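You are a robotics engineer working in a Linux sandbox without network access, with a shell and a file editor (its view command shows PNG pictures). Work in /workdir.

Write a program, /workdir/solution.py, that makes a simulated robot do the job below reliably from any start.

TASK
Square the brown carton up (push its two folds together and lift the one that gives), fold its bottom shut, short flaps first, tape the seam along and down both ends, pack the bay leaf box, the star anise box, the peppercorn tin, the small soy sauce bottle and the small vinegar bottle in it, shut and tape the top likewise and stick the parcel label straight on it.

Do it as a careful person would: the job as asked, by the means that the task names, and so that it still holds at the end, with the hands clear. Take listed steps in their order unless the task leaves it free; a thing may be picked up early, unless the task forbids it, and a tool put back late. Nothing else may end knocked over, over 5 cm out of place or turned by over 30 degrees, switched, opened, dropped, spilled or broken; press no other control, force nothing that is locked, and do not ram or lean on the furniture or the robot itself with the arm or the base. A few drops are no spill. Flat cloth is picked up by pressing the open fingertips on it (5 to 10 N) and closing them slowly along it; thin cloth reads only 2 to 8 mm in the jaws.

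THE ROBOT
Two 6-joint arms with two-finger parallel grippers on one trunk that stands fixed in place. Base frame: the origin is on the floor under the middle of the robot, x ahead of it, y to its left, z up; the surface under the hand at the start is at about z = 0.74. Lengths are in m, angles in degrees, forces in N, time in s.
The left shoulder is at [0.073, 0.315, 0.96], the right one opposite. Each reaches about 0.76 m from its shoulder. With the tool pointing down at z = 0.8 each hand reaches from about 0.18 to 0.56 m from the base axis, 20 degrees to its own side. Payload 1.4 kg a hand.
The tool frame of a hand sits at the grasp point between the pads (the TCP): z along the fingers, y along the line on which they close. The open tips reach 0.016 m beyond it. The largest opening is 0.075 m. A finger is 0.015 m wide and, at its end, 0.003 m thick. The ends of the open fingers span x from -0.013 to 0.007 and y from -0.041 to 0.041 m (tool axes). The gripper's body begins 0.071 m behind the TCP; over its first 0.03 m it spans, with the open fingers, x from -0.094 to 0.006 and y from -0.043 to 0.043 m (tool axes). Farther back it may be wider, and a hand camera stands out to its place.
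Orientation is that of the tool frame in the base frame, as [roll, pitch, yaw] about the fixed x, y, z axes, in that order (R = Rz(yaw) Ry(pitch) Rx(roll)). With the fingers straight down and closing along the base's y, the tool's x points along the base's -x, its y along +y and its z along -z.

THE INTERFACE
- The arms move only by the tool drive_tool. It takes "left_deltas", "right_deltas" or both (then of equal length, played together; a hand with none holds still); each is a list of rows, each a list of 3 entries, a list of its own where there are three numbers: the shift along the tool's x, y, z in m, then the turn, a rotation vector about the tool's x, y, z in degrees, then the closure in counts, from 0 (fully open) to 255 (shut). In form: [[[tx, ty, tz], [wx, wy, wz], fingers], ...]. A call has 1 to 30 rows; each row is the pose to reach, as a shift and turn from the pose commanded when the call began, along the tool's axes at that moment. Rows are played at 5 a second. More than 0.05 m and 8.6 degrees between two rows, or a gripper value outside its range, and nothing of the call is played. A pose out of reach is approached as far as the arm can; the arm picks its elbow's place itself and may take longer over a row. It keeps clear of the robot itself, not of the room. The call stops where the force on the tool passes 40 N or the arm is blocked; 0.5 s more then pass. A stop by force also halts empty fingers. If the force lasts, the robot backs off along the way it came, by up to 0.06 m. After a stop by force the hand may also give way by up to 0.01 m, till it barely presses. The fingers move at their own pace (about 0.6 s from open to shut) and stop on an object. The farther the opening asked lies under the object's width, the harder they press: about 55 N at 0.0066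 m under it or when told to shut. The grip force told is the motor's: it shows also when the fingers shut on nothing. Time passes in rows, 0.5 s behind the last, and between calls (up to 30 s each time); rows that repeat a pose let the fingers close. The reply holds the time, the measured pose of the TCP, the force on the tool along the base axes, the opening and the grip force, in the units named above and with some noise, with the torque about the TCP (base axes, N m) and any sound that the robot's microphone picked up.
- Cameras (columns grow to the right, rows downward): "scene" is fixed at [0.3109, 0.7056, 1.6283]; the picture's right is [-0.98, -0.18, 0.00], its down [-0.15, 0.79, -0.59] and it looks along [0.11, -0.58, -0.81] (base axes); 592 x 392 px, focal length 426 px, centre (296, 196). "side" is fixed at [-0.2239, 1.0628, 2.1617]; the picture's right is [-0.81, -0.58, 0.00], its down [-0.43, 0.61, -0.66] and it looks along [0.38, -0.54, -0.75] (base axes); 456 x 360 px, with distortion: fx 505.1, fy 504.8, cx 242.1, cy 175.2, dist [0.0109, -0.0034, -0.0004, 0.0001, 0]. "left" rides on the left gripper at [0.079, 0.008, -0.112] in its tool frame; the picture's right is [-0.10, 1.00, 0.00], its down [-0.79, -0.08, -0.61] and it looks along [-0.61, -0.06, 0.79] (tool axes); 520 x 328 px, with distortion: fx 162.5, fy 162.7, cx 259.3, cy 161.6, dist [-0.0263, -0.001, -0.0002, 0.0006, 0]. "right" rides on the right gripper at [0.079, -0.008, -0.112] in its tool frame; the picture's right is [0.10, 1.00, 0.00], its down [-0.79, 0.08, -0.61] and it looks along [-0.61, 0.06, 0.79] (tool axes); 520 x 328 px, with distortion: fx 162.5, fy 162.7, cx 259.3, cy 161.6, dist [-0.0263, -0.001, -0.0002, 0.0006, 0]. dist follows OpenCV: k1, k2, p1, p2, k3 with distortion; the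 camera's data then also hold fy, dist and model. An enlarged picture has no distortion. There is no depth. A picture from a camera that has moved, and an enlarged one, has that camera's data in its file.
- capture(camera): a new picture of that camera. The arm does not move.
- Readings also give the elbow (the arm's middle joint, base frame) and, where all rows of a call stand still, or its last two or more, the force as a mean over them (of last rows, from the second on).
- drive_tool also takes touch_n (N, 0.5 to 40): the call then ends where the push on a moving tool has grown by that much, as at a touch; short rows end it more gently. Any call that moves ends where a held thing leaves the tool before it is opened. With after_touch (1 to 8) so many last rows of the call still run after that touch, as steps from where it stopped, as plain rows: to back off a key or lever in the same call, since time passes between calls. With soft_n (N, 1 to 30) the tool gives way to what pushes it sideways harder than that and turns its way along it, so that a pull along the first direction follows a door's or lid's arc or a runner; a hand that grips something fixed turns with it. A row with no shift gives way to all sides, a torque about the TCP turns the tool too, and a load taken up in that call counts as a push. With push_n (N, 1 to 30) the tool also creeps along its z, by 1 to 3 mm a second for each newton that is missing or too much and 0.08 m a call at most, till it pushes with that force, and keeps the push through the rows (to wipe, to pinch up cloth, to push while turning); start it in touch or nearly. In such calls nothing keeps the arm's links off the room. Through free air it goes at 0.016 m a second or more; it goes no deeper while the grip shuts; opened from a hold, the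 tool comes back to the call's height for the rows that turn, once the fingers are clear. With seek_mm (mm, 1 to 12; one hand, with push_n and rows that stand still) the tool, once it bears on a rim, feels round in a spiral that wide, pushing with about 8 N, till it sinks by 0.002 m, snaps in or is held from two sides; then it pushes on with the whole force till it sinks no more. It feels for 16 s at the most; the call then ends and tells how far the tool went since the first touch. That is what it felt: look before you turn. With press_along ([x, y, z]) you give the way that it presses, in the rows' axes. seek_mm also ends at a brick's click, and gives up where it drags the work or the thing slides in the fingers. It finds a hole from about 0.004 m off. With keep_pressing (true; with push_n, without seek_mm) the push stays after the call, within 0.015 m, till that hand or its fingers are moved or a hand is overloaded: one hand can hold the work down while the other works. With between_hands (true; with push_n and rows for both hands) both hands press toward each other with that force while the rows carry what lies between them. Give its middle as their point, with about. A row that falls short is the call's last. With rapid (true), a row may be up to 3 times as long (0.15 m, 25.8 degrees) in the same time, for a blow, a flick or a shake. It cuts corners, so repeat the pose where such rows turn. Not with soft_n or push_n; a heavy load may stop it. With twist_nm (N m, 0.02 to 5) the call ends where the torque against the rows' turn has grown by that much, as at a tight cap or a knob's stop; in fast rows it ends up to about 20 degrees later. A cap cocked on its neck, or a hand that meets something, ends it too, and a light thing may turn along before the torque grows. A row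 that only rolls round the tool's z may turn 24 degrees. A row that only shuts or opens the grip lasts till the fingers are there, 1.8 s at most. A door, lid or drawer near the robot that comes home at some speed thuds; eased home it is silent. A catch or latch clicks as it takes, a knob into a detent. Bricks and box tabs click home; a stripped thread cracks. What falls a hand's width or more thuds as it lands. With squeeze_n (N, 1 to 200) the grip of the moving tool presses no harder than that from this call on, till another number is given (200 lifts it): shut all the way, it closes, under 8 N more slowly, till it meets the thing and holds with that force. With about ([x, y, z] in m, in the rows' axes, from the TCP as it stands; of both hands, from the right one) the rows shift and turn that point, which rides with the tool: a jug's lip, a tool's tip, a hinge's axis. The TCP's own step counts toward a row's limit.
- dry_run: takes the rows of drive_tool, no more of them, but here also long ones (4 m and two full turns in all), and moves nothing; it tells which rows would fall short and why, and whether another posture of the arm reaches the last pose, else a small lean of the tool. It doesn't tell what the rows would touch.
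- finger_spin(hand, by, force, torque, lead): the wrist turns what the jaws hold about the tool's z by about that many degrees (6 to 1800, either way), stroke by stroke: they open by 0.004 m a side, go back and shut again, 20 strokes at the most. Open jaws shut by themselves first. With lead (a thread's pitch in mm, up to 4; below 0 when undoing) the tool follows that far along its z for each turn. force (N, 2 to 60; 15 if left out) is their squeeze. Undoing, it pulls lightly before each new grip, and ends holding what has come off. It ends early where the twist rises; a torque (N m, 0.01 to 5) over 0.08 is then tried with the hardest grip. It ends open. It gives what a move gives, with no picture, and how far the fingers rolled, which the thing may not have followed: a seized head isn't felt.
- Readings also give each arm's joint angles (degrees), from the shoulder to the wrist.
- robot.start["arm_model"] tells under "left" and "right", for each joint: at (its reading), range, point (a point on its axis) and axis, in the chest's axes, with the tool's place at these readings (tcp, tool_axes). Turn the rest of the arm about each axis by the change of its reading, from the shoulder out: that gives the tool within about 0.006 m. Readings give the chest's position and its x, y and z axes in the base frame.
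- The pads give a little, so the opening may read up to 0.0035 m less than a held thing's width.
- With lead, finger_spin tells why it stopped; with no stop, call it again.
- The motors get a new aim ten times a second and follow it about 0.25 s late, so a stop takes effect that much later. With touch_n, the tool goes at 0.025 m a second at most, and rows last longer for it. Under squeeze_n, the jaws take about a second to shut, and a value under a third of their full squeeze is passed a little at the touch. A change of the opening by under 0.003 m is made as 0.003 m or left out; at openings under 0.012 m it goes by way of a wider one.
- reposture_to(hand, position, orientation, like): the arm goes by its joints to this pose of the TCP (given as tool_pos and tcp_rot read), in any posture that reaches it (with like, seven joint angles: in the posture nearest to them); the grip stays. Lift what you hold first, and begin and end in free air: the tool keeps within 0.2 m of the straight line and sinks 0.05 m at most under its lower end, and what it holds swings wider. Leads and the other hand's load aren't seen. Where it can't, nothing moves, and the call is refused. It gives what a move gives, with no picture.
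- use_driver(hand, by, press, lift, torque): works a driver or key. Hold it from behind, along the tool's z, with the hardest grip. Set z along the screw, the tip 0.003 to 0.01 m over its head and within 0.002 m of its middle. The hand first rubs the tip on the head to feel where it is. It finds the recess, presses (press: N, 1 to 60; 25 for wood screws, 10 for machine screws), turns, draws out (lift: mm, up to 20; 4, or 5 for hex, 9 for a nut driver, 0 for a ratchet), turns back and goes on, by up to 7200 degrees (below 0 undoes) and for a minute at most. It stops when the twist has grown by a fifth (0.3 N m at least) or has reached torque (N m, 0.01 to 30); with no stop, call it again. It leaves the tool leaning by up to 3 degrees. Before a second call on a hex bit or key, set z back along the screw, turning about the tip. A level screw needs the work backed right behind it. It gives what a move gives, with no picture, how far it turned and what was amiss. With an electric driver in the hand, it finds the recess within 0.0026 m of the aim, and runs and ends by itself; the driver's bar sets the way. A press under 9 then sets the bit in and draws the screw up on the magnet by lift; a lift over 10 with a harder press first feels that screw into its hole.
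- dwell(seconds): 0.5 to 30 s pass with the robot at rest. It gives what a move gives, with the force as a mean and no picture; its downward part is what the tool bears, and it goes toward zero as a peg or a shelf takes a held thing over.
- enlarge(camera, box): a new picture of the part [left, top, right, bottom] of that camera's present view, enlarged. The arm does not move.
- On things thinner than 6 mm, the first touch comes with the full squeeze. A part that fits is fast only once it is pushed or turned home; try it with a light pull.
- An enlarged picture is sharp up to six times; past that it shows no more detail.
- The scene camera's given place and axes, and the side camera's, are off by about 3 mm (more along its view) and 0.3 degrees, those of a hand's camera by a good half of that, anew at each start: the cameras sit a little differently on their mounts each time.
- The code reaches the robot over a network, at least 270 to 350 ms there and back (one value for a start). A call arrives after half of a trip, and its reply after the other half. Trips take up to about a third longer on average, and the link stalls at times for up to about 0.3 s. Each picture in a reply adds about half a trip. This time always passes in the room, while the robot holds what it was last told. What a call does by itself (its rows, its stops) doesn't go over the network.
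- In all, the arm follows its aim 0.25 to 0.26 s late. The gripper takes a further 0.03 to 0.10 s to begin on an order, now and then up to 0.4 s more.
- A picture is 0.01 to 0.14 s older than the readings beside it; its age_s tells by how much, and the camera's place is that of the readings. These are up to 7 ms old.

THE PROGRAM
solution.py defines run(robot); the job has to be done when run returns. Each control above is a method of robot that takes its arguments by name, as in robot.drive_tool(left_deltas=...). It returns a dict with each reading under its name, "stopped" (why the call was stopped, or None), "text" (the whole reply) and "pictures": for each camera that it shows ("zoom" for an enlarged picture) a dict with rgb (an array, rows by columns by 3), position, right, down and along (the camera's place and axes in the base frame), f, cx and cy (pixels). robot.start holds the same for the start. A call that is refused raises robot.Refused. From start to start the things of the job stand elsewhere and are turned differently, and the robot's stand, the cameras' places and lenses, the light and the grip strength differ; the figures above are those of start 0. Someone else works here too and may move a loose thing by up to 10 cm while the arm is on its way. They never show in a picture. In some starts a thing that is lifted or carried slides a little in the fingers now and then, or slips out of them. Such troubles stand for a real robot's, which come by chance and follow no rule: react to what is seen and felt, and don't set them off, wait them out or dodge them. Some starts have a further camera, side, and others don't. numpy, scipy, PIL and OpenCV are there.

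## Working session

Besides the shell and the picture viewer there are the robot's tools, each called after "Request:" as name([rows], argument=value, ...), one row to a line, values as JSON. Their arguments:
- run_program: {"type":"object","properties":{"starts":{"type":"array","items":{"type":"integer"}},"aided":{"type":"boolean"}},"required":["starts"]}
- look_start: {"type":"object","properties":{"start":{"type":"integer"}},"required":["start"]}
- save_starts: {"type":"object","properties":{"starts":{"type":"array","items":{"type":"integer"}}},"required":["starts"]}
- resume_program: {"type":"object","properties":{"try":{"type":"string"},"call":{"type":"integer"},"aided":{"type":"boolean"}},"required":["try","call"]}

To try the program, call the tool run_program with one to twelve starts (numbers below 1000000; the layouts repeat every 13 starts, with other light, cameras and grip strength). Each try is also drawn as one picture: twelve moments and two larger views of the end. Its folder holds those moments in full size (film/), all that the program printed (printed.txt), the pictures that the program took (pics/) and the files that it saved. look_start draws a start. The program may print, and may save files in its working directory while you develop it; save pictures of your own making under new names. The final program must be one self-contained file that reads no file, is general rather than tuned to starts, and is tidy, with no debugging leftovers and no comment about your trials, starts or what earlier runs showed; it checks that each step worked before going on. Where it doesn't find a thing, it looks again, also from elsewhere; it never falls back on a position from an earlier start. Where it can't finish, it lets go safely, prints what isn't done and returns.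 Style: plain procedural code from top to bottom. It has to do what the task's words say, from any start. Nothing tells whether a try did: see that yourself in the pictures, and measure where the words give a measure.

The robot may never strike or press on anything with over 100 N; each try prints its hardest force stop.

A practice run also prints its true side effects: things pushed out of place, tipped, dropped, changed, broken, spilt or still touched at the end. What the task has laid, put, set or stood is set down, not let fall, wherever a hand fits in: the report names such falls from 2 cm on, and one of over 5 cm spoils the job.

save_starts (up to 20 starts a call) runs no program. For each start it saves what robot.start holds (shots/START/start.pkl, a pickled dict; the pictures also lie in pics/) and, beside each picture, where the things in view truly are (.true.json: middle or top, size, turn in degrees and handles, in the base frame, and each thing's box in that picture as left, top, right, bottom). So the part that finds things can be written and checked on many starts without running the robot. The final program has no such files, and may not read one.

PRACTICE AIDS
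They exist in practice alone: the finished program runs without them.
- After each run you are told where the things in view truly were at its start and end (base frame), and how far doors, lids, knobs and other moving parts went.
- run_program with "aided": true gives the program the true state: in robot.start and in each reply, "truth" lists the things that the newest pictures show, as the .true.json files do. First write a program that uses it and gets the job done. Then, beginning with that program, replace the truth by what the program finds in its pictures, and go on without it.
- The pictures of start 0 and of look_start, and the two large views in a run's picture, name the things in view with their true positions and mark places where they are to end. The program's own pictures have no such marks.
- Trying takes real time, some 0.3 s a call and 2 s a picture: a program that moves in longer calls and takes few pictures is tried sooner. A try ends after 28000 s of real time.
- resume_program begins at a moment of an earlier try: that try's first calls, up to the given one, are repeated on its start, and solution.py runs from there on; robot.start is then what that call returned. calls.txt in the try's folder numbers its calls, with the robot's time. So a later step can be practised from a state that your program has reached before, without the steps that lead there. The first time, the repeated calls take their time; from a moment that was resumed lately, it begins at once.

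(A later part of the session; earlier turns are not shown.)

```bash
cd /workdir; cat new/g_room.py new/g_sight.py new/h_gun.py new/z_run.py
```

```text
# ---------------------------------------------------------------- the room

SHAPES = {"board": ([-0.212, 0, -0.1], [0.212, 0.305, 0.003]), "feeder": ([-0.06, -0.028, -0.075], [0.06, 0.085, -0.001]),
          "label": ([-0.038, -0.057, -0.002], [0.038, 0, 0]), "tray": ([-0.094, -0.154, -0.012], [0.094, 0.154, 0]),
          **{name: (-good["size"] / 2, good["size"] / 2) for name, good in GOODS.items()}}


def known_blocks(*but):
    """Blocks that fill the things on the table, except for those named; a flap's name leaves out that flap."""
    things = {name: T for name, T in S["things"].items() if name not in but}
    blocks = [block(things[name], *corners) for name, corners in SHAPES.items() if name in things]
    if "gun" in things:
        blocks += gun_blocks(things["gun"])
    if "carton" in things:
        blocks += carton_blocks(things["carton"], S["upper"], S["lower"], but) if S["upper"] else [block(things["carton"], [-0.127, -0.26, 0], [0.127, 0.11, 0.008])]
    return blocks


def room(*but):
    """Blocks for the table, for what stands at its two ends and for the things on it."""
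    near, right = S["edges"]
    return [block(pose(), [near, -1.2, 0.6], [1.2, 1.2, TABLE]), block(pose(), [near + 0.1, right - 0.06, 0], [1.2, -2, 2]),
            block(pose(), [near + 0.1, right + 1.33, 0], [1.2, 2, 2])] + known_blocks(*but)


def glance(place, radius=0.2, hands=HANDS):
    """Pictures of a place from the fixed cameras and from those hands that see it."""
    pictures = [look(camera, place, radius) for camera in S["whole"]]
    for hand in hands:
        lens = here(hand) @ pose(LENS)
        if unit(place - lens[:3, 3]) @ lens[:3, :3] @ [-0.61, 0, 0.79] > 0.55:
            pictures.append(look(hand))
    return pictures


def without(picture, blocks):
    """A picture in which some blocks, and whatever is in line with them, count as hidden."""
    sight, grid = picture["sight"].copy(), np.array(list(itertools.product(np.linspace(-1, 1, 7), repeat=3)))
    for back, half in blocks:
        places = apply(inv(back), grid * (half + 0.003))
        places = places[(places - picture["T"][:3, 3]) @ picture["T"][:3, 2] > 0.02]
        if len(places):
            cv2.fillConvexPoly(sight, cv2.convexHull(project(picture, places)[0].astype(np.int32)), 0)
    return dict(picture, sight=sight, colours=colours(picture))


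def search(name, pictures, near=None, within=0.13, step=0.012):
    """A thing's pose and whether it shows clearly; it is sought near a place if one is given."""
    low, high = ((0.25, -0.7), (0.8, 0.75)) if near is None else (near[:2] - within, near[:2] + within)
    if name != "carton":
        pictures = [without(picture, known_blocks(name, "feeder" if name == "label" else "tray")) for picture in pictures]
    if name == "carton":
        T, score = find_flat(pictures, np.maximum(low, (0.3, -0.15)), np.minimum(high, (0.66, 0.4)))
    elif name == "board":
        T, score = find(pictures, BOARD_PROBES, TABLE + 0.005, (0.52, -0.3), (0.85, 0.25), np.arange(-18, 19, 6), 1.5 * step, BOARD)
    elif name == "gun":
        T, score = find(pictures, GUN_PROBES, GUN_LYING, low, high, np.arange(-180, 180, 12), 1.5 * step)
    elif name == "label":
        T, score = find(pictures, np.vstack([LABEL_PROBES, weighed(FEEDER_PROBES, 0.5)]), TABLE + 0.075, low, high, np.arange(-140, -39, 10), 1.3 * step)
    elif name == "tray":
        T, score = find(pictures, TRAY_PROBES, TABLE + 0.012, np.maximum(low, (0.3, 0)), high, np.arange(0, 180, 7.5), step)
    else:
        good, turns = GOODS[name], np.arange(-180, 180, 15)
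        floor = TABLE + 0.004 * (np.abs(apply(inv(S["things"]["tray"]), near)[:2]) < (0.085, 0.145)).all()
        T, score = find(pictures, good["probes"], floor + good["size"][2] / 2, low, high, [0] if good["round"] else turns, step / 2 if good["round"] else step)
        if good["round"] and name in S["dropped"]:
            toppled = find(pictures, good["probes"], floor + good["size"][0] / 2, low, high, turns, step, pose(NONE, rot(X, 90)))
            T, score = max((T, score), toppled, key=lambda found: found[1])
    log("  seen", name, T[:3, 3], round(yaw_of(T)), round(score, 2), true_miss(name, T), D.pop("pooled", ""))  #dbg
    search_seen(name, pictures, T, score)  #dbg
    return T, score > 0.4


def find_all(pictures):
    things = S["things"]
    for name in ["carton", "board", "gun", "label", "tray", *sorted(GOODS, key=lambda name: "tin" in name)]:
        near = things["tray"][:3, 3] if name in GOODS else None
        things[name], clear = search(name, pictures, near, 0.15)
        if not clear:
            things[name], clear = search(name, glance(things[name][:3, 3], 0.3) + pictures, near, 0.2, 0.008)
        if not clear:
            raise Trouble(f"the {name} is not to be seen")
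    things["feeder"] = things["label"]
    S["edges"] = table_edges(pictures)


def survey():
    open_cameras()
    pictures, rows = measure_arms()
    S.update(survey=([{key: picture[key] for key in ("camera", "given", "read")} for picture in pictures], rows), upper=None, lower=None)
    for hand in HANDS:
        travel(hand, rest_pose(hand), [block(pose(), [0.2, -1, 0.6], [1.2, 1, 0.85])])
    pictures += [look(camera, np.array([0.48, y, TABLE]), 0.22) for camera in S["whole"] for y in (-0.35, 0.0, 0.4)] + [look(hand) for hand in HANDS]
    find_all(pictures)
    record("survey", pictures)  #dbg


def lookout(hand, place, facing=UP):
    """A free pose from which a hand's camera sees a place well, from the side that the place faces."""
    T = forward(ARM[hand], np.random.default_rng(0).uniform([-55, -25, 50, -10, 30, -100], [55, 60, 140, 75, 150, 100], (6000, 6)))[0]
    to = place - T[:, :3, 3] - T[:, :3, :3] @ LENS
    view = np.minimum((unit(to) * (T[:, :3, :3] @ [-0.2, 0, 0.98])).sum(1), 0.85) + np.minimum(-unit(to) @ facing, 0.65) - 2 * np.abs(np.linalg.norm(to, axis=1) - 0.27)
    few = np.argsort(-view)[:600]
    score = ease(hand, T[few], room(), other_arm(hand), width(hand), S["load"][hand], 0.06, 0.0)
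    return T[few][(2 * np.minimum(score, 0.7) + view[few]).argmax()]


def look_out(hands, place):
    """Sends some hands to where they see a place well; returns where they came from."""
    stations = {hand: told(hand) for hand in reversed(list(hands))}
    for hand in hands:
        travel(hand, lookout(hand, place), room())
    return stations


def has_stayed(name, T, stations):
    """Notes a thing's new pose and tells whether it is about the old one; if so, hands that went to look return to their stations."""
    distance, angle = apart(S["things"][name], T)
    S["things"][name], stayed = T, distance < 0.02 and angle < 11
    for hand in stations if stayed else ():
        travel(hand, stations[hand], room())
    return stayed


def look_again(name, hands=HANDS):
    """Finds a thing anew near where it was last seen, at need from elsewhere; tells whether it has stayed there."""
    place, pictures = S["things"][name][:3, 3], []
    for k, (radius, within, step) in enumerate(((0.25 if name == "carton" else 0.2, 0.13, 0.012), (0.33, 0.13, 0.008), (0.3, 0.25, 0.009))):
        stations = look_out(hands if k == 2 else (), place)
        pictures = pictures * (k < 2) + glance(place, radius, hands)
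        T, clear = search(name, pictures, place, within, step)
        if clear:
            S["last seen in"] = pictures
            return has_stayed(name, T, stations)
    raise Trouble(f"the {name} is not to be seen")


# ---------------------------------------------------------------- finding the squared carton by its edges

def edge_maps(picture):
    """For a fine and a coarse search, and eight directions each: how much more of an edge there is at a pixel than round about."""
    if "edges" not in picture:
        logs = np.log(cv2.GaussianBlur(picture["rgb"].astype(np.float32), (0, 0), 0.9) + 10)
        shades = np.dstack([logs.mean(2), 1.5 * (logs[..., 0] - logs[..., 2])])
        gx, gy = (cv2.Sobel(shades, cv2.CV_32F, *order) / 8 for order in ((1, 0), (0, 1)))
        fine, coarse = [], []
        for angle in np.arange(8) * 22.5:
            over, along = (np.linalg.norm(float(cos(a)) * gx + float(sin(a)) * gy, axis=2) for a in (angle, angle + 90))
            edge = np.maximum(over - 1.5 * along, 0)
            edge /= edge + 0.025
            wide = cv2.dilate(cv2.GaussianBlur(edge, (0, 0), 1), np.ones((7, 7), np.uint8))
            fine.append(cv2.GaussianBlur(edge, (0, 0), 1.3) - cv2.blur(edge, (31, 31)))
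            coarse.append(cv2.GaussianBlur(wide, (0, 0), 1.5) - cv2.blur(wide, (41, 41)))
        picture["edges"] = np.vstack(fine), np.vstack(coarse)
    return picture["edges"]


def carton_edges(upper, lower):
    """Points on the carton's edges and the edges' directions there, in its own frame."""
    lines = [([a * ON_SIDE, b * END, -HALF[2]], [a * ON_SIDE, b * END, HALF[2]]) for a in (-1, 1) for b in (-1, 1)]
    if upper == SHUT:
        lines += [([x, -END, TOP], [x, END, TOP]) for x in (-TAPE / 2, TAPE / 2)]
    for name, (F, low, high) in panels(upper, lower).items():
        if "wall" not in name:
            angle = (lower if "below" in name else upper)[name.split()[0]]
            rim = apply(F, [[x, CARD / 2 if angle < 70 else CARD, z] for x, z in ((low[0], 0), (low[0], high[2]), (high[0], high[2]), (high[0], 0))])
            lines += (list(zip(rim, rim[1:])) if angle < 70 else []) + ([(rim[0], rim[3])] if angle > 30 else [])
    rows = [np.r_[p, unit(np.subtract(b, a))] for a, b in lines for p in np.linspace(a, b, 2 * round(np.linalg.norm(np.subtract(b, a)) / 0.01) + 1)[1::2]]
    return np.array(rows)


def unhidden(points, eye, upper, lower):
    """Which points, in the carton's frame, none of its panels hides from an eye."""
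    free, starts = np.ones(len(points), bool), points + 0.008 * unit(eye - points)
    for F, low, high in panels(upper, lower).values():
        a, b = apply(inv(F), starts) - CARD / 2 * Y, apply(inv(F), eye) - CARD / 2 * Y
        share = a[:, 1] / (a[:, 1] - b[1] + 1e-9)
        hit = (a + share[:, None] * (b - a))[:, ::2]
        free &= ~((share > 0) & (share < 1) & (hit > np.array(low)[::2] - 0.003).all(1) & (hit < np.array(high)[::2] + 0.003).all(1))
    return free


def edge_match(picture, edges, B, level):
    """For each of many poses of the carton, the sum of the edge map over its edges' points, and how many of them are in sight."""
    places = B[:, None, :3, 3] + edges[:, :3] @ B[:, :3, :3].transpose(0, 2, 1)
    uv, distance = project(picture, places)
    way = project(picture, places + 0.004 * edges[:, 3:] @ B[:, :3, :3].transpose(0, 2, 1))[0] - uv
    weight = (sample(picture["sight"], uv, cv2.INTER_NEAREST) > distance + 0.01) * np.minimum(np.linalg.norm(way, axis=-1) / 3, 1)
    uv[..., 1] += np.round(np.arctan2(-way[..., 0], way[..., 1]) * 8 / math.pi) % 8 * len(picture["rgb"])
    return (weight * sample(edge_maps(picture)[level], uv)).sum(1), weight.sum(1)


def fit_carton(pictures, before, upper, lower):
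    """The carton, shifted and turned on the table from where it was before, as it best fits the pictures; its walls' shear; and how clearly it shows."""
    edges, loose = carton_edges(upper, lower), upper == lower == OPEN

    def poses(numbers, sheared=True):
        shear = np.eye(3) + sheared * loose * (rot(UP, numbers[:, 3]) - np.eye(3)) * X
        return pose(before[:3, 3] + numbers[:, :3] * (X + Y), rot(UP, numbers[:, 2]) @ before[:3, :3] @ shear)

    def judge(near, level, every=1):
        back = inv(poses(near[None], False)[0])
        shown = [edges[unhidden(edges[:, :3], apply(back, picture["T"][:3, 3]), upper, lower)][::every] for picture in pictures]
        return lambda numbers: np.sum([edge_match(picture, own, poses(numbers), level) for picture, own in zip(pictures, shown) if len(own)], 0)

    tries = np.pad(lattice((-0.126, -0.126), (0.13, 0.13), 0.007, np.arange(-32, 33, 4)), ((0, 0), (0, 1)))
    rough, results = judge(np.zeros(4), 1, 3), []
    for start in [np.zeros(4)] + peaks(tries, np.concatenate([rough(part)[0] for part in np.array_split(tries, 12)]), 4, 0.02):
        for level, spread in [(1, [0.005, 0.005, 3, 6])] * (1 + loose) + [(0, [0.003, 0.003, 1.5, 2.5])]:
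            fine = judge(start, level)
            start = best_of(lambda numbers: fine(numbers)[0], start, spread, 4, 80)[0]
        results.append((*fine(start[None])[:, 0], start))
    total, count, best = max(results, key=lambda result: result[0])
    rival = max([other for other, _, numbers in results if np.linalg.norm((numbers - best)[:3] * [1, 1, 0.002]) > 0.02] + [0])
    D.setdefault("fits", []).append("%.2f/%.2f/%d" % (total / (count + 40), 1 - rival / max(total, 1e-6), count))  #dbg
    return poses(best[None], False)[0], loose * best[3], total / (count + 40) * (1 if rival < 0.87 * total else 0.5)


def expect(B, upper, lower):
    """Notes how the carton is about to lie, and that it may instead be found as it was."""
    S["other_ways"] = [(S["things"]["carton"], S["upper"], S["lower"])]
    S["things"]["carton"], S["upper"], S["lower"] = B, dict(upper), dict(lower)


def find_carton(free=HANDS):
    """Finds the squared carton anew, at need with the free hands looking from elsewhere; tells whether it has stayed where it was."""
    before, pictures = S["things"]["carton"], []
    ways = [(before, S["upper"], S["lower"])] + S["other_ways"]
    for k, radius in enumerate((0.22, 0.32, 0.32)):
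        stations = look_out(free if k == 2 else (), before[:3, 3])
        pictures += glance(before[:3, 3], radius)
        fits = [(*fit_carton(pictures, *way), *way[1:]) for way in ways]
        B, shear, score, upper, lower = max(fits, key=lambda fit: fit[2] * (1.2 if fit is fits[0] else 1))
        carton_seen(pictures, B, fits)  #dbg
        if score > 0.13:
            S.update(shear=shear, upper=upper, lower=lower, other_ways=[])
            return has_stayed("carton", B, stations)
    raise Trouble("the carton is not to be seen as it should stand")


def stands():
    return S["things"]["carton"][2, 2] > 0.9


def bare_spots(pictures):
    """How many spots along the shut carton's seam and down its ends show no tape; it is redder than the card beside it."""
    B = S["things"]["carton"]
    spots = np.array([[0, y, TOP, *UP] for y in np.linspace(-0.1, 0.1, 11)] + [[0, s * END, TOP - z, *(s * Y)] for s in (-1, 1) for z in (0.012, 0.022, 0.032, 0.042)])
    places = np.stack([apply(B, spots[:, :3] + x * X) for x in (-0.008, 0, 0.008, -0.047, -0.037, 0.037, 0.047)])
    best = np.full(len(spots), -9.0)
    for picture in pictures:
        logs = np.log(cv2.GaussianBlur(picture["rgb"].astype(np.float32), (0, 0), 1.2) + 5)
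        red = sample(logs[..., 0] - logs[..., 1], project(picture, places)[0])
        seen = in_sight(picture, places).all(0) & ((unit(picture["T"][:3, 3] - places[0]) * (spots[:, 3:] @ B[:3, :3].T)).sum(1) > 0.25)
        best[seen] = np.maximum(best, red[:3].mean(0) - red[3:].mean(0))[seen]
    log("  tape", (np.maximum(best, -0.99) * 100).round().astype(int))  #dbg
    return ((best > -9) & (best < 0.05)).sum()


# ---------------------------------------------------------------- taking the tape gun and laying it down

def gun_room(G, grips):
    """The room that the right hand has for gripping the gun, at one or many places and with one or many grips."""
    blocks = room("gun")
    return np.minimum(*[ease("right", T, blocks, (), 0.06) for T in (G @ grips, backed(G @ grips, 0.085))])


def take_gun(choose):
    """Grips the lying gun by its handle, with the grip that choose() gives, and lifts it."""
    for _ in range(5):
        grip = choose()
        travel("right", backed(S["things"]["gun"] @ grip, 0.085), room(), 0.06)
        if not look_again("gun", ["right"]):
            continue
        T = S["things"]["gun"] @ grip
        go("right", backed(T, 0.04), step=0.02)
        settle("right", backed(T, 0.04))
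        go("right", told("right") @ pose([0, 0, 0.04]), step=0.015)
        jaws("right", 0.0, squeeze_n=200)
        log("  gun grip", mm(here("right")[:3, 3] - T[:3, 3]), rotvec(T[:3, :3].T @ here("right")[:3, :3]).round(1), width("right"))  #dbg
        if 0.018 < width("right") < 0.026:
            S.setdefault("gun's home", S["things"]["gun"])
            hold("right", "gun", grip, GUN_BALLS)
            return go("right", moved(T, 0.01 * UP), moved(T, 0.05 * UP), step=0.015)
        jaws("right", 0.06)
        go("right", backed(T, 0.085))
    raise Trouble("the tape gun could not be gripped")


def lay_gun(G):
    T = G @ S["held"]["right"]["grip"]
    travel("right", moved(T, 0.05 * UP), room())
    go("right", moved(T, 0.012 * UP), step=0.015)
    settle("right", moved(T, 0.012 * UP), 1)
    empty("right")
    S["things"]["gun"] = G
    go("right", moved(told("right"), -0.014 * UP), step=0.004)
    jaws("right", 0.06)
    go("right", backed(told("right"), 0.08), step=0.02)


def carrying_grip(G):
    """The grip for taking the gun from where it lies to G."""
    score = np.minimum(gun_room(S["things"]["gun"], CARRYING), gun_room(G, CARRYING))
    k = (np.minimum(score, 0.8) - 0.015 * np.arange(len(score))).argmax()
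    log("  carry grip", k, "score", score[k].round(2))  #dbg
    return CARRYING[k]


def parking_place():
    """A place out of the way where the gun can be carried to and then be gripped for work."""
    (near, right), C = S["edges"], S["things"]["carton"]
    G = flat_poses(lattice((near + 0.02, right + 0.05), (0.6, 0.0), 0.02, np.arange(-180, 180, 10)), GUN_LYING)
    balls = G[:, None, :3, 3] + GUN_BALLS[:, :3] @ G[:, :3, :3].transpose(0, 2, 1)
    hub = G[:, :3, 3] + G[:, :3, :3] @ HUB
    busy = [] if S["upper"] else [block(C, [-0.18, -0.4, 0], [0.14, 0.11, 0.1])]
    clear = (gaps(balls, room("gun")[1:] + busy) - GUN_BALLS[:, 3]).min(1)
    aside = np.linalg.norm(balls[..., :2] - [0.46, S.setdefault("middle", C[1, 3] - 0.08)], axis=2).min(1)
    inside = np.minimum(hub[:, 0] - near, hub[:, 1] - right - 0.02)
    score = np.minimum(np.minimum(clear / 0.035, (inside - 0.03) / 0.04), 1)
    for further in (lambda: gun_room(G, WORKING), lambda: np.max([np.minimum(gun_room(G, grip), first) for grip, first in zip(CARRYING, gun_room(S["things"]["gun"], CARRYING))], 0)):
        G, score, aside, inside = (v[score > min(0.3, score.max() - 0.1)] for v in (G, score, aside, inside))
        score = np.minimum(score, further() / 0.8)
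    k = (score + np.minimum(aside, 0.42) / 0.3 + inside).argmax()
    log("  parking", G[k, :2, 3], round(yaw_of(G[k])), "score", score[k].round(2), "aside", aside[k].round(2))  #dbg
    return G[k]


def park_gun():
    G = parking_place()
    take_gun(lambda: carrying_grip(G))
    lay_gun(G)


def return_gun():
    home = S["gun's home"]
    take_gun(lambda: carrying_grip(home))
    lay_gun(home)
    look_again("gun", ["right"])
    distance, angle = apart(S["things"]["gun"], home)
    if distance > 0.03 or angle > 15:
        raise Trouble("the tape gun does not lie in its place")
    rest(*HANDS)


# ---------------------------------------------------------------- the job

STEPS = [
    ("look at the table", survey),
    ("lay the tape gun ready", park_gun),
    ("square the carton up", square_up),
    ("stand the carton on its top flaps", stand_on_flaps),
    ("fold its bottom flaps", lambda: fold_flaps(ON_FLAPS)),
    ("tape its bottom", tape_seam),
    ("turn it over", turn_over),
    ("pack the goods", pack),
    ("fold its top flaps", lambda: fold_flaps(ON_BOTTOM)),
    ("tape its top", tape_seam),
    ("move it off the tape gun's place", shift_carton),
    ("lay the label on it", lambda: lay_label(take_label())),
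    ("press the label on", press_label),
    ("put the tape gun back", return_gun),
]


def note_loss(hand):
    """Where a hand has lost what it held, that is to be sought below it; what has fallen into the open carton is packed."""
    held = S["held"][hand]
    if held and abs(width(hand) - held["width"]) > 0.006:
        empty(hand)
        T = here(hand) @ inv(held["grip"])
        inside = held["name"] in GOODS and (np.abs(apply(inv(S["things"]["carton"]), T[:3, 3]))[:2] < HALF[:2]).all()
        if not inside:
            S["things"][held["name"]] = placed(*T[:2, 3], held["place"][2, 3], yaw_of(T))
            S["dropped"].add(held["name"])


def let_go():
    """Ends all pushing, takes the hands out of the work and puts back what they still hold."""
    wait(1)
    for hand in HANDS:
        note_loss(hand)
    for hand in sorted(HANDS, key=lambda hand: S["held"][hand] is not None):
        with contextlib.suppress(Trouble, S["robot"].Refused):
            go(hand, here(hand))
            if not S["held"][hand]:
                empty(hand)
                jaws(hand, min(width(hand) + 0.012, WIDE))
            if apart(here(hand), rest_pose(hand))[0] > 0.03:
                play({hand: way_out(hand, told(hand), room())})
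            if S["held"][hand]:
                (lay_gun if hand == "right" else stand_good)(S["held"][hand]["place"])
            rest(hand)


def attempt(what, step):
    """Tries a step a few times, each time from how things are found to be; tells whether it was done."""
    for tries in range(4):
        try:
            if tries and S.get("upper"):
                find_carton()
            step()
            return True
        except (Trouble, S["robot"].Refused) as trouble:
            print(f"Could not {what}: {trouble}.")
            if failed(trouble, tries): return False  #dbg
            if "edges" in S:
                let_go()
    return False


def run(robot):
    begin(robot)
    for n, (what, step) in enumerate(STEPS):
        if skip(n):  #dbg
            continue  #dbg
        if not attempt(what, step):
            print("Not done: " + "; ".join(what for what, _ in STEPS[n:]) + ".")
            return
        checkpoint(n)  #dbg
    print("The carton is packed, taped and labelled.")
```

```bash
cd /workdir; cat new/f_shapes.py new/k_tape.py new/n_label.py
```

```text
# ---------------------------------------------------------------- the shapes of carton and tape gun

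HALF = np.array([0.075, 0.11, 0.049])
CARD, FLAP, SHORT_FLAP = 0.0035, 0.0775, 0.0765
FLAPS = {"left": Y, "right": -Y, "far": X, "near": -X}
OPEN = dict.fromkeys(FLAPS, 0.0)
SHUT = dict.fromkeys(FLAPS, 90.0)
ON_FLAPS, ON_SIDE, ON_BOTTOM = HALF[2] + FLAP, HALF[0] + CARD, HALF[2] + CARD
TOP, END, TAPE = HALF[2] + CARD, HALF[1] + CARD, 0.048


def flap_frame(name, angle, end=1):
    """A frame on a flap's hinge, in the carton's frame: x along the hinge, y out of the flap's outer face, z toward its free edge."""
    out, up = FLAPS[name], end * UP
    z, y = cos(angle) * up - sin(angle) * out, cos(angle) * out + sin(angle) * up
    return pose(out * HALF + up * (HALF[2] - CARD * (name in HANDS)), np.column_stack([np.cross(y, z), y, z]))


def panels(upper, lower):
    """The walls and flaps of the squared carton, by name, each as a frame and two corners."""
    parts = {}
    for name in FLAPS:
        wide, long, inset = (HALF[0], SHORT_FLAP, CARD) if name in HANDS else (HALF[1], FLAP, 0)
        parts[name + " wall"] = flap_frame(name, 0), [-wide, 0, 2 * (inset - HALF[2])], [wide, CARD, 0]
        parts[name] = flap_frame(name, upper[name]), [0.003 - wide, 0, 0], [wide - 0.003, CARD, long]
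        parts[name + " below"] = flap_frame(name, lower[name], -1), [0.003 - wide, 0, 0], [wide - 0.003, CARD, long]
    return parts


def carton_blocks(B, upper, lower, but=()):
    return [block(B @ F, low, high) for name, (F, low, high) in panels(upper, lower).items() if name not in but]


def flap_grip(name, angle, along, slant, flip, deep, tilt=0.0):
    """The tool's pose, in the carton's frame, for pinching a flap with fingers that slant along its free edge."""
    R = rot(X, -tilt) @ aim([-sin(slant), 0, -cos(slant)], flip * Y)
    return flap_frame(name, angle) @ pose([along, CARD / 2, FLAP - deep], R)


def tipped(xy, yaw, tip, lift=0.0):
    """The carton resting on the table, from lying with its upper flaps toward the robot (tip 0) to standing (tip 90)."""
    return pose([*xy, TABLE + ON_FLAPS * sin(tip) + ON_SIDE * cos(tip) + lift], rot(UP, yaw) @ rot(Y, tip - 90))


ROLLER, ROLLER_RADIUS = np.array([0.1415, -0.0505, 0.0]), 0.012
GUN_WEIGHT, GUN_MIDDLE, GUN_LYING = 4.0, np.array([0.02, 0.0, 0.0]), TABLE + 0.029
GUN_BALLS = np.vstack([beads([-0.14, -0.017, 0], [-0.04, -0.017, 0], 0.017), [[*(HUB + 0.027 * rot(UP, a)[0]), 0.029] for a in range(0, 360, 60)],
                       beads(ROLLER - 0.017 * UP, ROLLER + 0.017 * UP, ROLLER_RADIUS, n=3), beads([0.105, -0.025, -0.011], [0.105, -0.025, 0.011], 0.018, n=2)])
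HANDLE = np.array([-0.066, -0.017, -0.003])
CARRYING = np.array([pose(HANDLE, leaning(0, lean, roll)) for roll, leans in ((0, (30, 20, 10, 40, 0, -10)), (180, (10, 0, 20, -10, -20))) for lean in leans])
WORKING = pose(HANDLE, leaning(0, 10, 180))


def gun_blocks(G):
    return [block(G, [-0.1535, -0.028, -0.018], [-0.026, -0.006, 0.018]), block(G, [-0.03, -0.045, -0.029], [0.092, 0.063, 0.029]),
            block(G, [0.09, -0.063, -0.029], [0.154, -0.01, 0.029])]


def rolling(y, z, slope):
    """The gun, in the carton's frame, with its roller over the seam at y and z and its handle rising at a slope toward +y."""
    R = rot(UP, -90) @ rot(Y, slope) @ rot(X, 90)
    return pose([0, y, z] - R @ ROLLER, R)


# ---------------------------------------------------------------- taping a seam

TAPE_DOWN = 0.058
GUN_WAY = [(-END - 0.035, TOP - TAPE_DOWN, 86), (-END - ROLLER_RADIUS, TOP + 0.02, 86), (0.0, TOP + ROLLER_RADIUS, 75),
           (0.07, TOP + ROLLER_RADIUS, 40), (END + ROLLER_RADIUS, TOP, 40), (END + ROLLER_RADIUS, TOP - TAPE_DOWN, 64), (END + ROLLER_RADIUS, TOP - TAPE_DOWN, 40)]
STEADIES = np.array([tip_at([x, y, TOP], leaning(way, tilt, roll)) for x in (0.035, 0.048, 0.06) for y in (0.05, 0.01, -0.03) for way in (-120, -150)
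                     for tilt in (38, 48) for roll in range(-180, 180, 30)])


def on_roof(above):
    """The left hand, in the carton's frame, with a fingertip on each long flap."""
    return tip_at([0, 0.08, TOP + above], aim([0, -sin(47), -cos(47)], X))


def gun_outline(B, *stop):
    T = B @ rolling(*stop) @ WORKING
    return np.vstack([outline("right", T), carried(B @ rolling(*stop), GUN_BALLS)])


def steadying(B):
    """The left hand's pose for holding the carton down beside the seam while the gun is at its left end, and the room it has."""
    balls = np.vstack([gun_outline(B, *stop) for stop in GUN_WAY[3:]])
    blocks = room("carton", "gun") + carton_blocks(B, SHUT, SHUT)
    score = np.min([ease("left", T, blocks, balls) for T in (B @ STEADIES, moved(B @ STEADIES, 0.04 * UP))], 0)
    k = (np.minimum(score, 0.65) + 0.2 * score + STEADIES[:, :2, 3] @ [-8, 2]).argmax()
    return STEADIES[k], score[k]


def taping_place(height):
    load = carried(inv(WORKING), GUN_BALLS)
    needs = [("right", rolling(*stop) @ WORKING, 0.022, load) for stop in GUN_WAY[::-1]]
    needs += [("left", T, 0.045, None) for T in (on_roof(0), on_roof(0.09), backed(corner_grip("near", 46, S["slant"]), 0.038))]
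    needs += [(hand, pose(PIVOT + 0.035 * SIDE[hand] * X) @ nips(hand)[0][::2], WIDE, None) for hand in HANDS]

    def between_hands(B):
        first = ease("left", B @ on_roof(0)[None], (), np.vstack([gun_outline(B, *stop) for stop in GUN_WAY[:3]]), 0.045)[0]
        log("     ", B[:2, 3], round(yaw_of(B)), first.round(2), steadying(B)[1].round(2)) if S.get("verbose") else None  #dbg
        return min(first, steadying(B)[1])

    return best_place(needs, height, np.arange(35, 71, 5), between_hands, leftmost=0.0)[0]


def press_roof():
    """Presses both long flaps shut with the left hand, and keeps them so."""
    for _ in range(4):
        travel("left", S["things"]["carton"] @ on_roof(0.095), room(), WIDE)
        stayed = find_carton(["left"])
        distance, angle = apart(S["things"]["carton"], S["taping place"])
        if S["upper"] != SHUT and (distance > 0.025 or angle > 9):
            drag("near", pinch_long_flap("near"), S["taping place"])
        elif stayed:
            break
    B = S["things"]["carton"]
    go("left", B @ on_roof(0.065), step=0.015)
    for above, force, S["opening"]["left"] in ((0.055, 0, WIDE), (0.04, 2, WIDE), (0.03, 7, 0.065), (0.02, 10, 0.05), (0.01, 12, 0.04), (0, 15, 0.034), (0, 15, 0.034)):
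        miss = servo({"left": effort(B @ on_roof(above), -force * UP, free=UP * (above == 0))})["left"]
    log("  roof", mm(miss), truth_line("roof"))  #dbg
    if abs(miss[2]) > 0.012:
        raise Trouble("the long flaps do not lie flat")
    expect(B, SHUT, S["lower"])


def roll_to(y, z, slope, way, force):
    """Takes the gun's roller to y and z over the seam, pushing along a way; returns the y and z where it has got to."""
    B = S["things"]["carton"]
    G, way = B @ rolling(y, z, slope), B[:3, :3] @ way
    T = G @ WORKING
    moment = np.cross(apply(G, ROLLER) - T[:3, 3], force * way)
    S["trim"]["right"] = S["trim"]["right"] - way * (way @ S["trim"]["right"])
    miss = servo({"right": effort(T, force * way, moment, way, apply(inv(WORKING), ROLLER))}, 0.012)["right"] @ B[:3, :3]
    log("  roll", mm([y, z]), round(slope), round(force, 1), "at", mm(miss + [0, y, z]), "trim", mm(S["trim"]["right"] @ B[:3, :3]), true_roller(), said())  #dbg
    if np.linalg.norm(miss) > 0.075:
        raise Trouble("the tape gun has lost the carton")
    return np.array([y, z]) + miss[1:]


def working_grip():
    if gun_room(S["things"]["gun"], WORKING[None])[0] < 0.15:
        park_gun()
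    return WORKING


def lay_strip():
    """Lays one strip of tape up the carton's right end, along the seam and down its left end."""
    take_gun(working_grip)
    press_roof()
    B, low, rim, level = S["things"]["carton"], TOP - TAPE_DOWN, END + ROLLER_RADIUS, TOP + ROLLER_RADIUS
    travel("right", B @ rolling(*GUN_WAY[0]) @ WORKING, room())
    for y in (-rim - 0.02, -rim - 0.008):
        roll_to(y, low, 86, NONE, 0)
    record_gun("start")  #dbg
    for force in (2, 5, 5):
        wall = roll_to(-rim, low, 86, Y, force)[0]
    for z in np.linspace(low, TOP - 0.002, 7)[1:]:
        roll_to(wall, z, 86, Y, np.interp(z, [TOP - 0.03, TOP], [5, 3]))
    for y, above, force in ((0, 0.016, 0), (0.012, 0.014, 0), (0.024, 0.01, 0), (0.024, 0, 2.5), (0.024, 0, 5)):
        roll_to(wall + y, level + above, 86, -UP * (force > 0), force)
    record_gun("corner")  #dbg
    for y in np.linspace(wall + 0.024, 0.0, 7)[1:]:
        roll_to(y, level, np.interp(y, [-0.1, -0.03], [86, 75]), -UP, 5)
    record_gun("half")  #dbg
    go("left", here("left"), backed(here("left"), 0.1), step=0.015)
    travel("left", rest_pose("left"), room(), 0.0)
    for y in np.linspace(0.0, 0.07, 5)[1:]:
        top = roll_to(y, level, np.interp(y, [0, 0.07], [75, 40]), -UP, 5)[1]
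    hold = B @ steadying(B)[0]
    travel("left", moved(hold, 0.04 * UP), room())
    for above, force in ((0.015, 0), (0, 6), (0, 16)):
        servo({"left": effort(moved(hold, above * UP), -force * UP, free=UP * (above == 0))})
    for y in np.arange(0.085, END, 0.008):
        roll_to(y, top, 40, -UP, 3.5)
    for y, z in ((END + 0.004, top + 0.003), (rim + 0.02, top), (rim + 0.02, top - 0.024), (rim + 0.008, top - 0.024)):
        reached = roll_to(y, z, 40, NONE, 0)
    if reached[1] > top - 0.012:
        raise Trouble("the tape gun does not get over the carton's edge")
    wall = roll_to(rim, z, 40, -Y, 2.5)[0]
    record_gun("edge")  #dbg
    for z in np.linspace(z, top - level + low, 6):
        wall = max(roll_to(wall, z, 40, -Y, 5.5)[0], rim - 0.025)
    for slope in (48, 56, 64):
        roll_to(wall, z, slope, -Y, 4.5)
    roll_to(wall + 0.02, z, 50, NONE, 0)
    go("left", here("left"), backed(here("left"), 0.08), step=0.015)
    rest("left")
    go("right", B @ rolling(wall + 0.03, TOP + 0.07, 50) @ WORKING, step=0.015)
    lay_gun(S["held"]["right"]["place"])


def tape_seam():
    lay_strip()
    B = S["things"]["carton"]
    travel("right", lookout("right", apply(B, [0, -END, 0.03]), -B[:3, 1]), room())
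    find_carton()
    pictures = glance(S["things"]["carton"][:3, 3])
    for picture in pictures: keep("taped", picture["rgb"])  #dbg
    if S["upper"] != SHUT or bare_spots(pictures) > 1:
        raise Trouble("the tape does not lie all along the seam")


# ---------------------------------------------------------------- the label

LABEL_BALLS = np.array([[x, y, -0.02 - y / 3, 0.02] for x in (-0.025, 0.025) for y in (-0.03, 0, 0.03)])
DABS = np.array([tip_at(NONE, leaning(way, tilt, roll)) for way in (0, 90, 180, 270) for tilt in (10, 20, 30) for roll in ((90, -90) if way % 180 else (0, 180))])


def label_spot(turn):
    """The label's place in the carton's frame: in the middle of the near flap, along the seam."""
    return placed(-0.038, 0, TOP, turn)


def label_grip(skew, flip, tilt):
    """The tool's pose, in the label's frame, for pinching its free end."""
    return tip_at([0.025 * sin(skew), -0.045 - 0.004 * sin(skew) ** 2, 0], leaning(90 + skew, 90 - tilt, 90 * flip))


def label_options():
    """Ways to pinch the label on its feeder and to lay it, as (skew, flip, tilt, turn), with the room for each pinch."""
    options = np.array(list(itertools.product(range(-90, 91, 15), (1, -1), (8, 16, 24, 32, 40), (0, 180))))
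    T = S["things"]["label"] @ np.array([label_grip(*option[:3]) for option in options])
    return options, np.min([ease("right", one, room("label"), (), 0.03) for one in (T, backed(T, 0.05), moved(T, 0.06 * UP))], 0)


def laying(option, height=0.0):
    return moved(label_spot(option[3]) @ label_grip(*option[:2], 26), (height + 0.004) * UP)


def drawn_out(T, out, up):
    return moved(T, up * UP - out * unit(T[:3, 2] * (X + Y)))


def laying_ways(options):
    """The tool's poses, in the carton's frame, for laying the label, for coming to it and for leaving it."""
    return [np.array([drawn_out(laying(option), out, up) for option in options]) for out, up in ((0, 0), (0, 0.07), (0.04, 0.04))]


def label_flaws(options):
    return np.abs(options[:, 0]) / 500 + np.maximum(options[:, 2] - 20, 0) / 100


def sliding(B, then):
    return [B @ pose(PIVOT)] + line(B @ pose(PIVOT), then @ pose(PIVOT), 0.02, 5.0)


def labelling_place(B, nip_choice):
    """A place off the gun's home where the right hand can lay the label on the carton."""
    options, score = label_options()
    score = np.minimum(score, 0.7) - label_flaws(options)
    options = np.unique(options[score > score.max() - 0.1] * [1, 1, 0, 1], axis=0)
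    ways = laying_ways(options)
    needs = [("right", T, 0.012, None) for T in ways]
    needs += [(hand, pose(PIVOT + 0.035 * SIDE[hand] * X) @ nip_choice[hand][0], WIDE, None) for hand in HANDS]

    def further(then):
        laid = np.min([ease("right", then @ T, room("carton"), (), 0.012) for T in ways], 0).max()
        return min(*[score.max() for score in nip_scores(nip_choice, sliding(B, then)).values()], laid, 0.75) - np.dot(apart(B, then), [0.25, 0.0008])

    return best_place(needs, ON_BOTTOM, np.arange(0, 141, 10), further, 0.025, avoid=[block(S["gun's home"], [-0.19, -0.08, -0.03], [0.16, 0.07, 0.1])])[0]


def shift_carton():
    then = S["things"]["carton"] = carry(labelling_place, sliding)
    rest(*HANDS)
    find_carton()
    log("  shifted", truth_line("shifted"))  #dbg
    distance, angle = apart(S["things"]["carton"], then)
    if distance > 0.03 or angle > 15:
        raise Trouble("the carton has not come along")


def label_on(T, least=0.25):
    """The label's pose if the half away from its free end lies flat near the pose T, else None."""
    found, score = find(glance(T[:3, 3], 0.12), HALF_LABEL_PROBES, T[2, 3], T[:2, 3] - 0.04, T[:2, 3] + 0.04, yaw_of(T) + np.arange(-24, 25, 6), 0.008)
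    log("  label on", mm((inv(T) @ found)[:2, 3]), round(yaw_of(inv(T) @ found), 1), round(score, 2), true_miss("label", found))  #dbg
    return found if score > least else None


def take_label():
    """Pinches the label's free end and peels it off the feeder; returns how it is pinched."""
    S["things"].setdefault("label", S["things"]["feeder"])
    for _ in range(5):
        options, score = label_options()
        for T in laying_ways(options):
            score = np.minimum(score, ease("right", S["things"]["carton"] @ T, room("carton"), (), 0.012))
        k = (np.minimum(score, 0.7) - label_flaws(options)).argmax()
        grip = label_grip(*options[k, :3])
        log("  label grip", options[k], score[k].round(2))  #dbg
        travel("right", backed(S["things"]["label"] @ grip, 0.055), room(), 0.03)
        stayed = look_again("label", ["right"])
        L = S["things"]["feeder"] = S["things"]["label"]
        if not stayed:
            continue
        go("right", backed(L @ grip, 0.035), step=0.012)
        settle("right", backed(L @ grip, 0.035), 3)
        go("right", told("right") @ pose([0, 0, 0.035]), step=0.01)
        settle("right", L @ grip, 3)
        jaws("right", 0.0, squeeze_n=40)
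        go("right", *[moved(told("right"), up * UP - back * L[:3, 1]) for up, back in ((0.02, 0.008), (0.09, 0.02))], step=0.008)
        S["load"]["right"] = carried(inv(grip), LABEL_BALLS)
        travel("right", S["things"]["carton"] @ laying(options[k], 0.085), room("label"))
        if label_on(L, 0.45) is None:
            S["things"].pop("label")
            return options[k]
        S["load"]["right"] = None
    raise Trouble("the label could not be taken")


def lay_label(option):
    """Lowers the label on its spot, shifts it there until it lies straight, and draws the fingers from under it."""
    if not find_carton():
        travel("right", S["things"]["carton"] @ laying(option, 0.085), room())
    B = held = S["things"]["carton"]
    spot = S["label spot"] = label_spot(option[3])
    for height in (0.085, 0.06, 0.04, 0.025, 0.012, 0.004, 0.0):
        servo({"right": effort(B @ laying(option, height))})
    for _ in range(4):
        lies = label_on(B @ spot)
        if lies is None:
            raise Trouble("the label is not on the carton")
        distance, angle = apart(lies, B @ spot)
        if distance < 0.006 and angle < 3.5:
            break
        held = B @ spot @ inv(lies) @ held
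        for height in (0.015, 0.015, 0.004, 0.0):
            servo({"right": effort(held @ laying(option, height))})
    jaws("right", 0.012)
    S["load"]["right"] = None
    go("right", drawn_out(told("right"), 0.028, 0), drawn_out(told("right"), 0.04, 0.04), step=0.006)


def press_label():
    """Presses the label on with the fingertips, from its middle outward; rubbing would drag the carton."""
    L = S["things"]["carton"] @ S["label spot"]
    corners = [L @ pose([x, y, z]) @ DABS for x in (-0.026, 0.026) for y in (-0.05, 0.05) for z in (0, 0.05)]
    score = np.array([np.min([ease(hand, T, room("carton")) for T in corners], 0) for hand in HANDS])
    h, k = np.unravel_index(score.argmax(), score.shape)
    hand, dab = HANDS[h], DABS[k]
    log("  dab", hand, k, score[h, k].round(2))  #dbg
    rest(OTHER[hand])
    travel(hand, L @ pose(0.045 * UP) @ dab, room(), 0.0)
    for x in (0, 0.026, -0.026):
        for y in (0, 0.016, 0.033, 0.049, -0.016, -0.033, -0.049):
            over, down = L @ pose([x, y, 0.01]) @ dab, L @ pose([x, y, 0]) @ dab
            servo({hand: effort(over)}, 0.02)
            play({hand: [moved(T, S["trim"][hand]) for T in [down] + [pushing(hand, down, -7 * UP)] * 3 + [over]]})
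    go(hand, moved(told(hand), 0.04 * UP))
    rest(hand)
    find_carton()
    lies = label_on(S["things"]["carton"] @ S["label spot"])
    shot("labelled", "scene", radius=0.14)  #dbg
    if lies is None or apart(lies, S["things"]["carton"] @ S["label spot"])[1] > 8:
        raise Trouble("the label does not lie straight on the carton")
```

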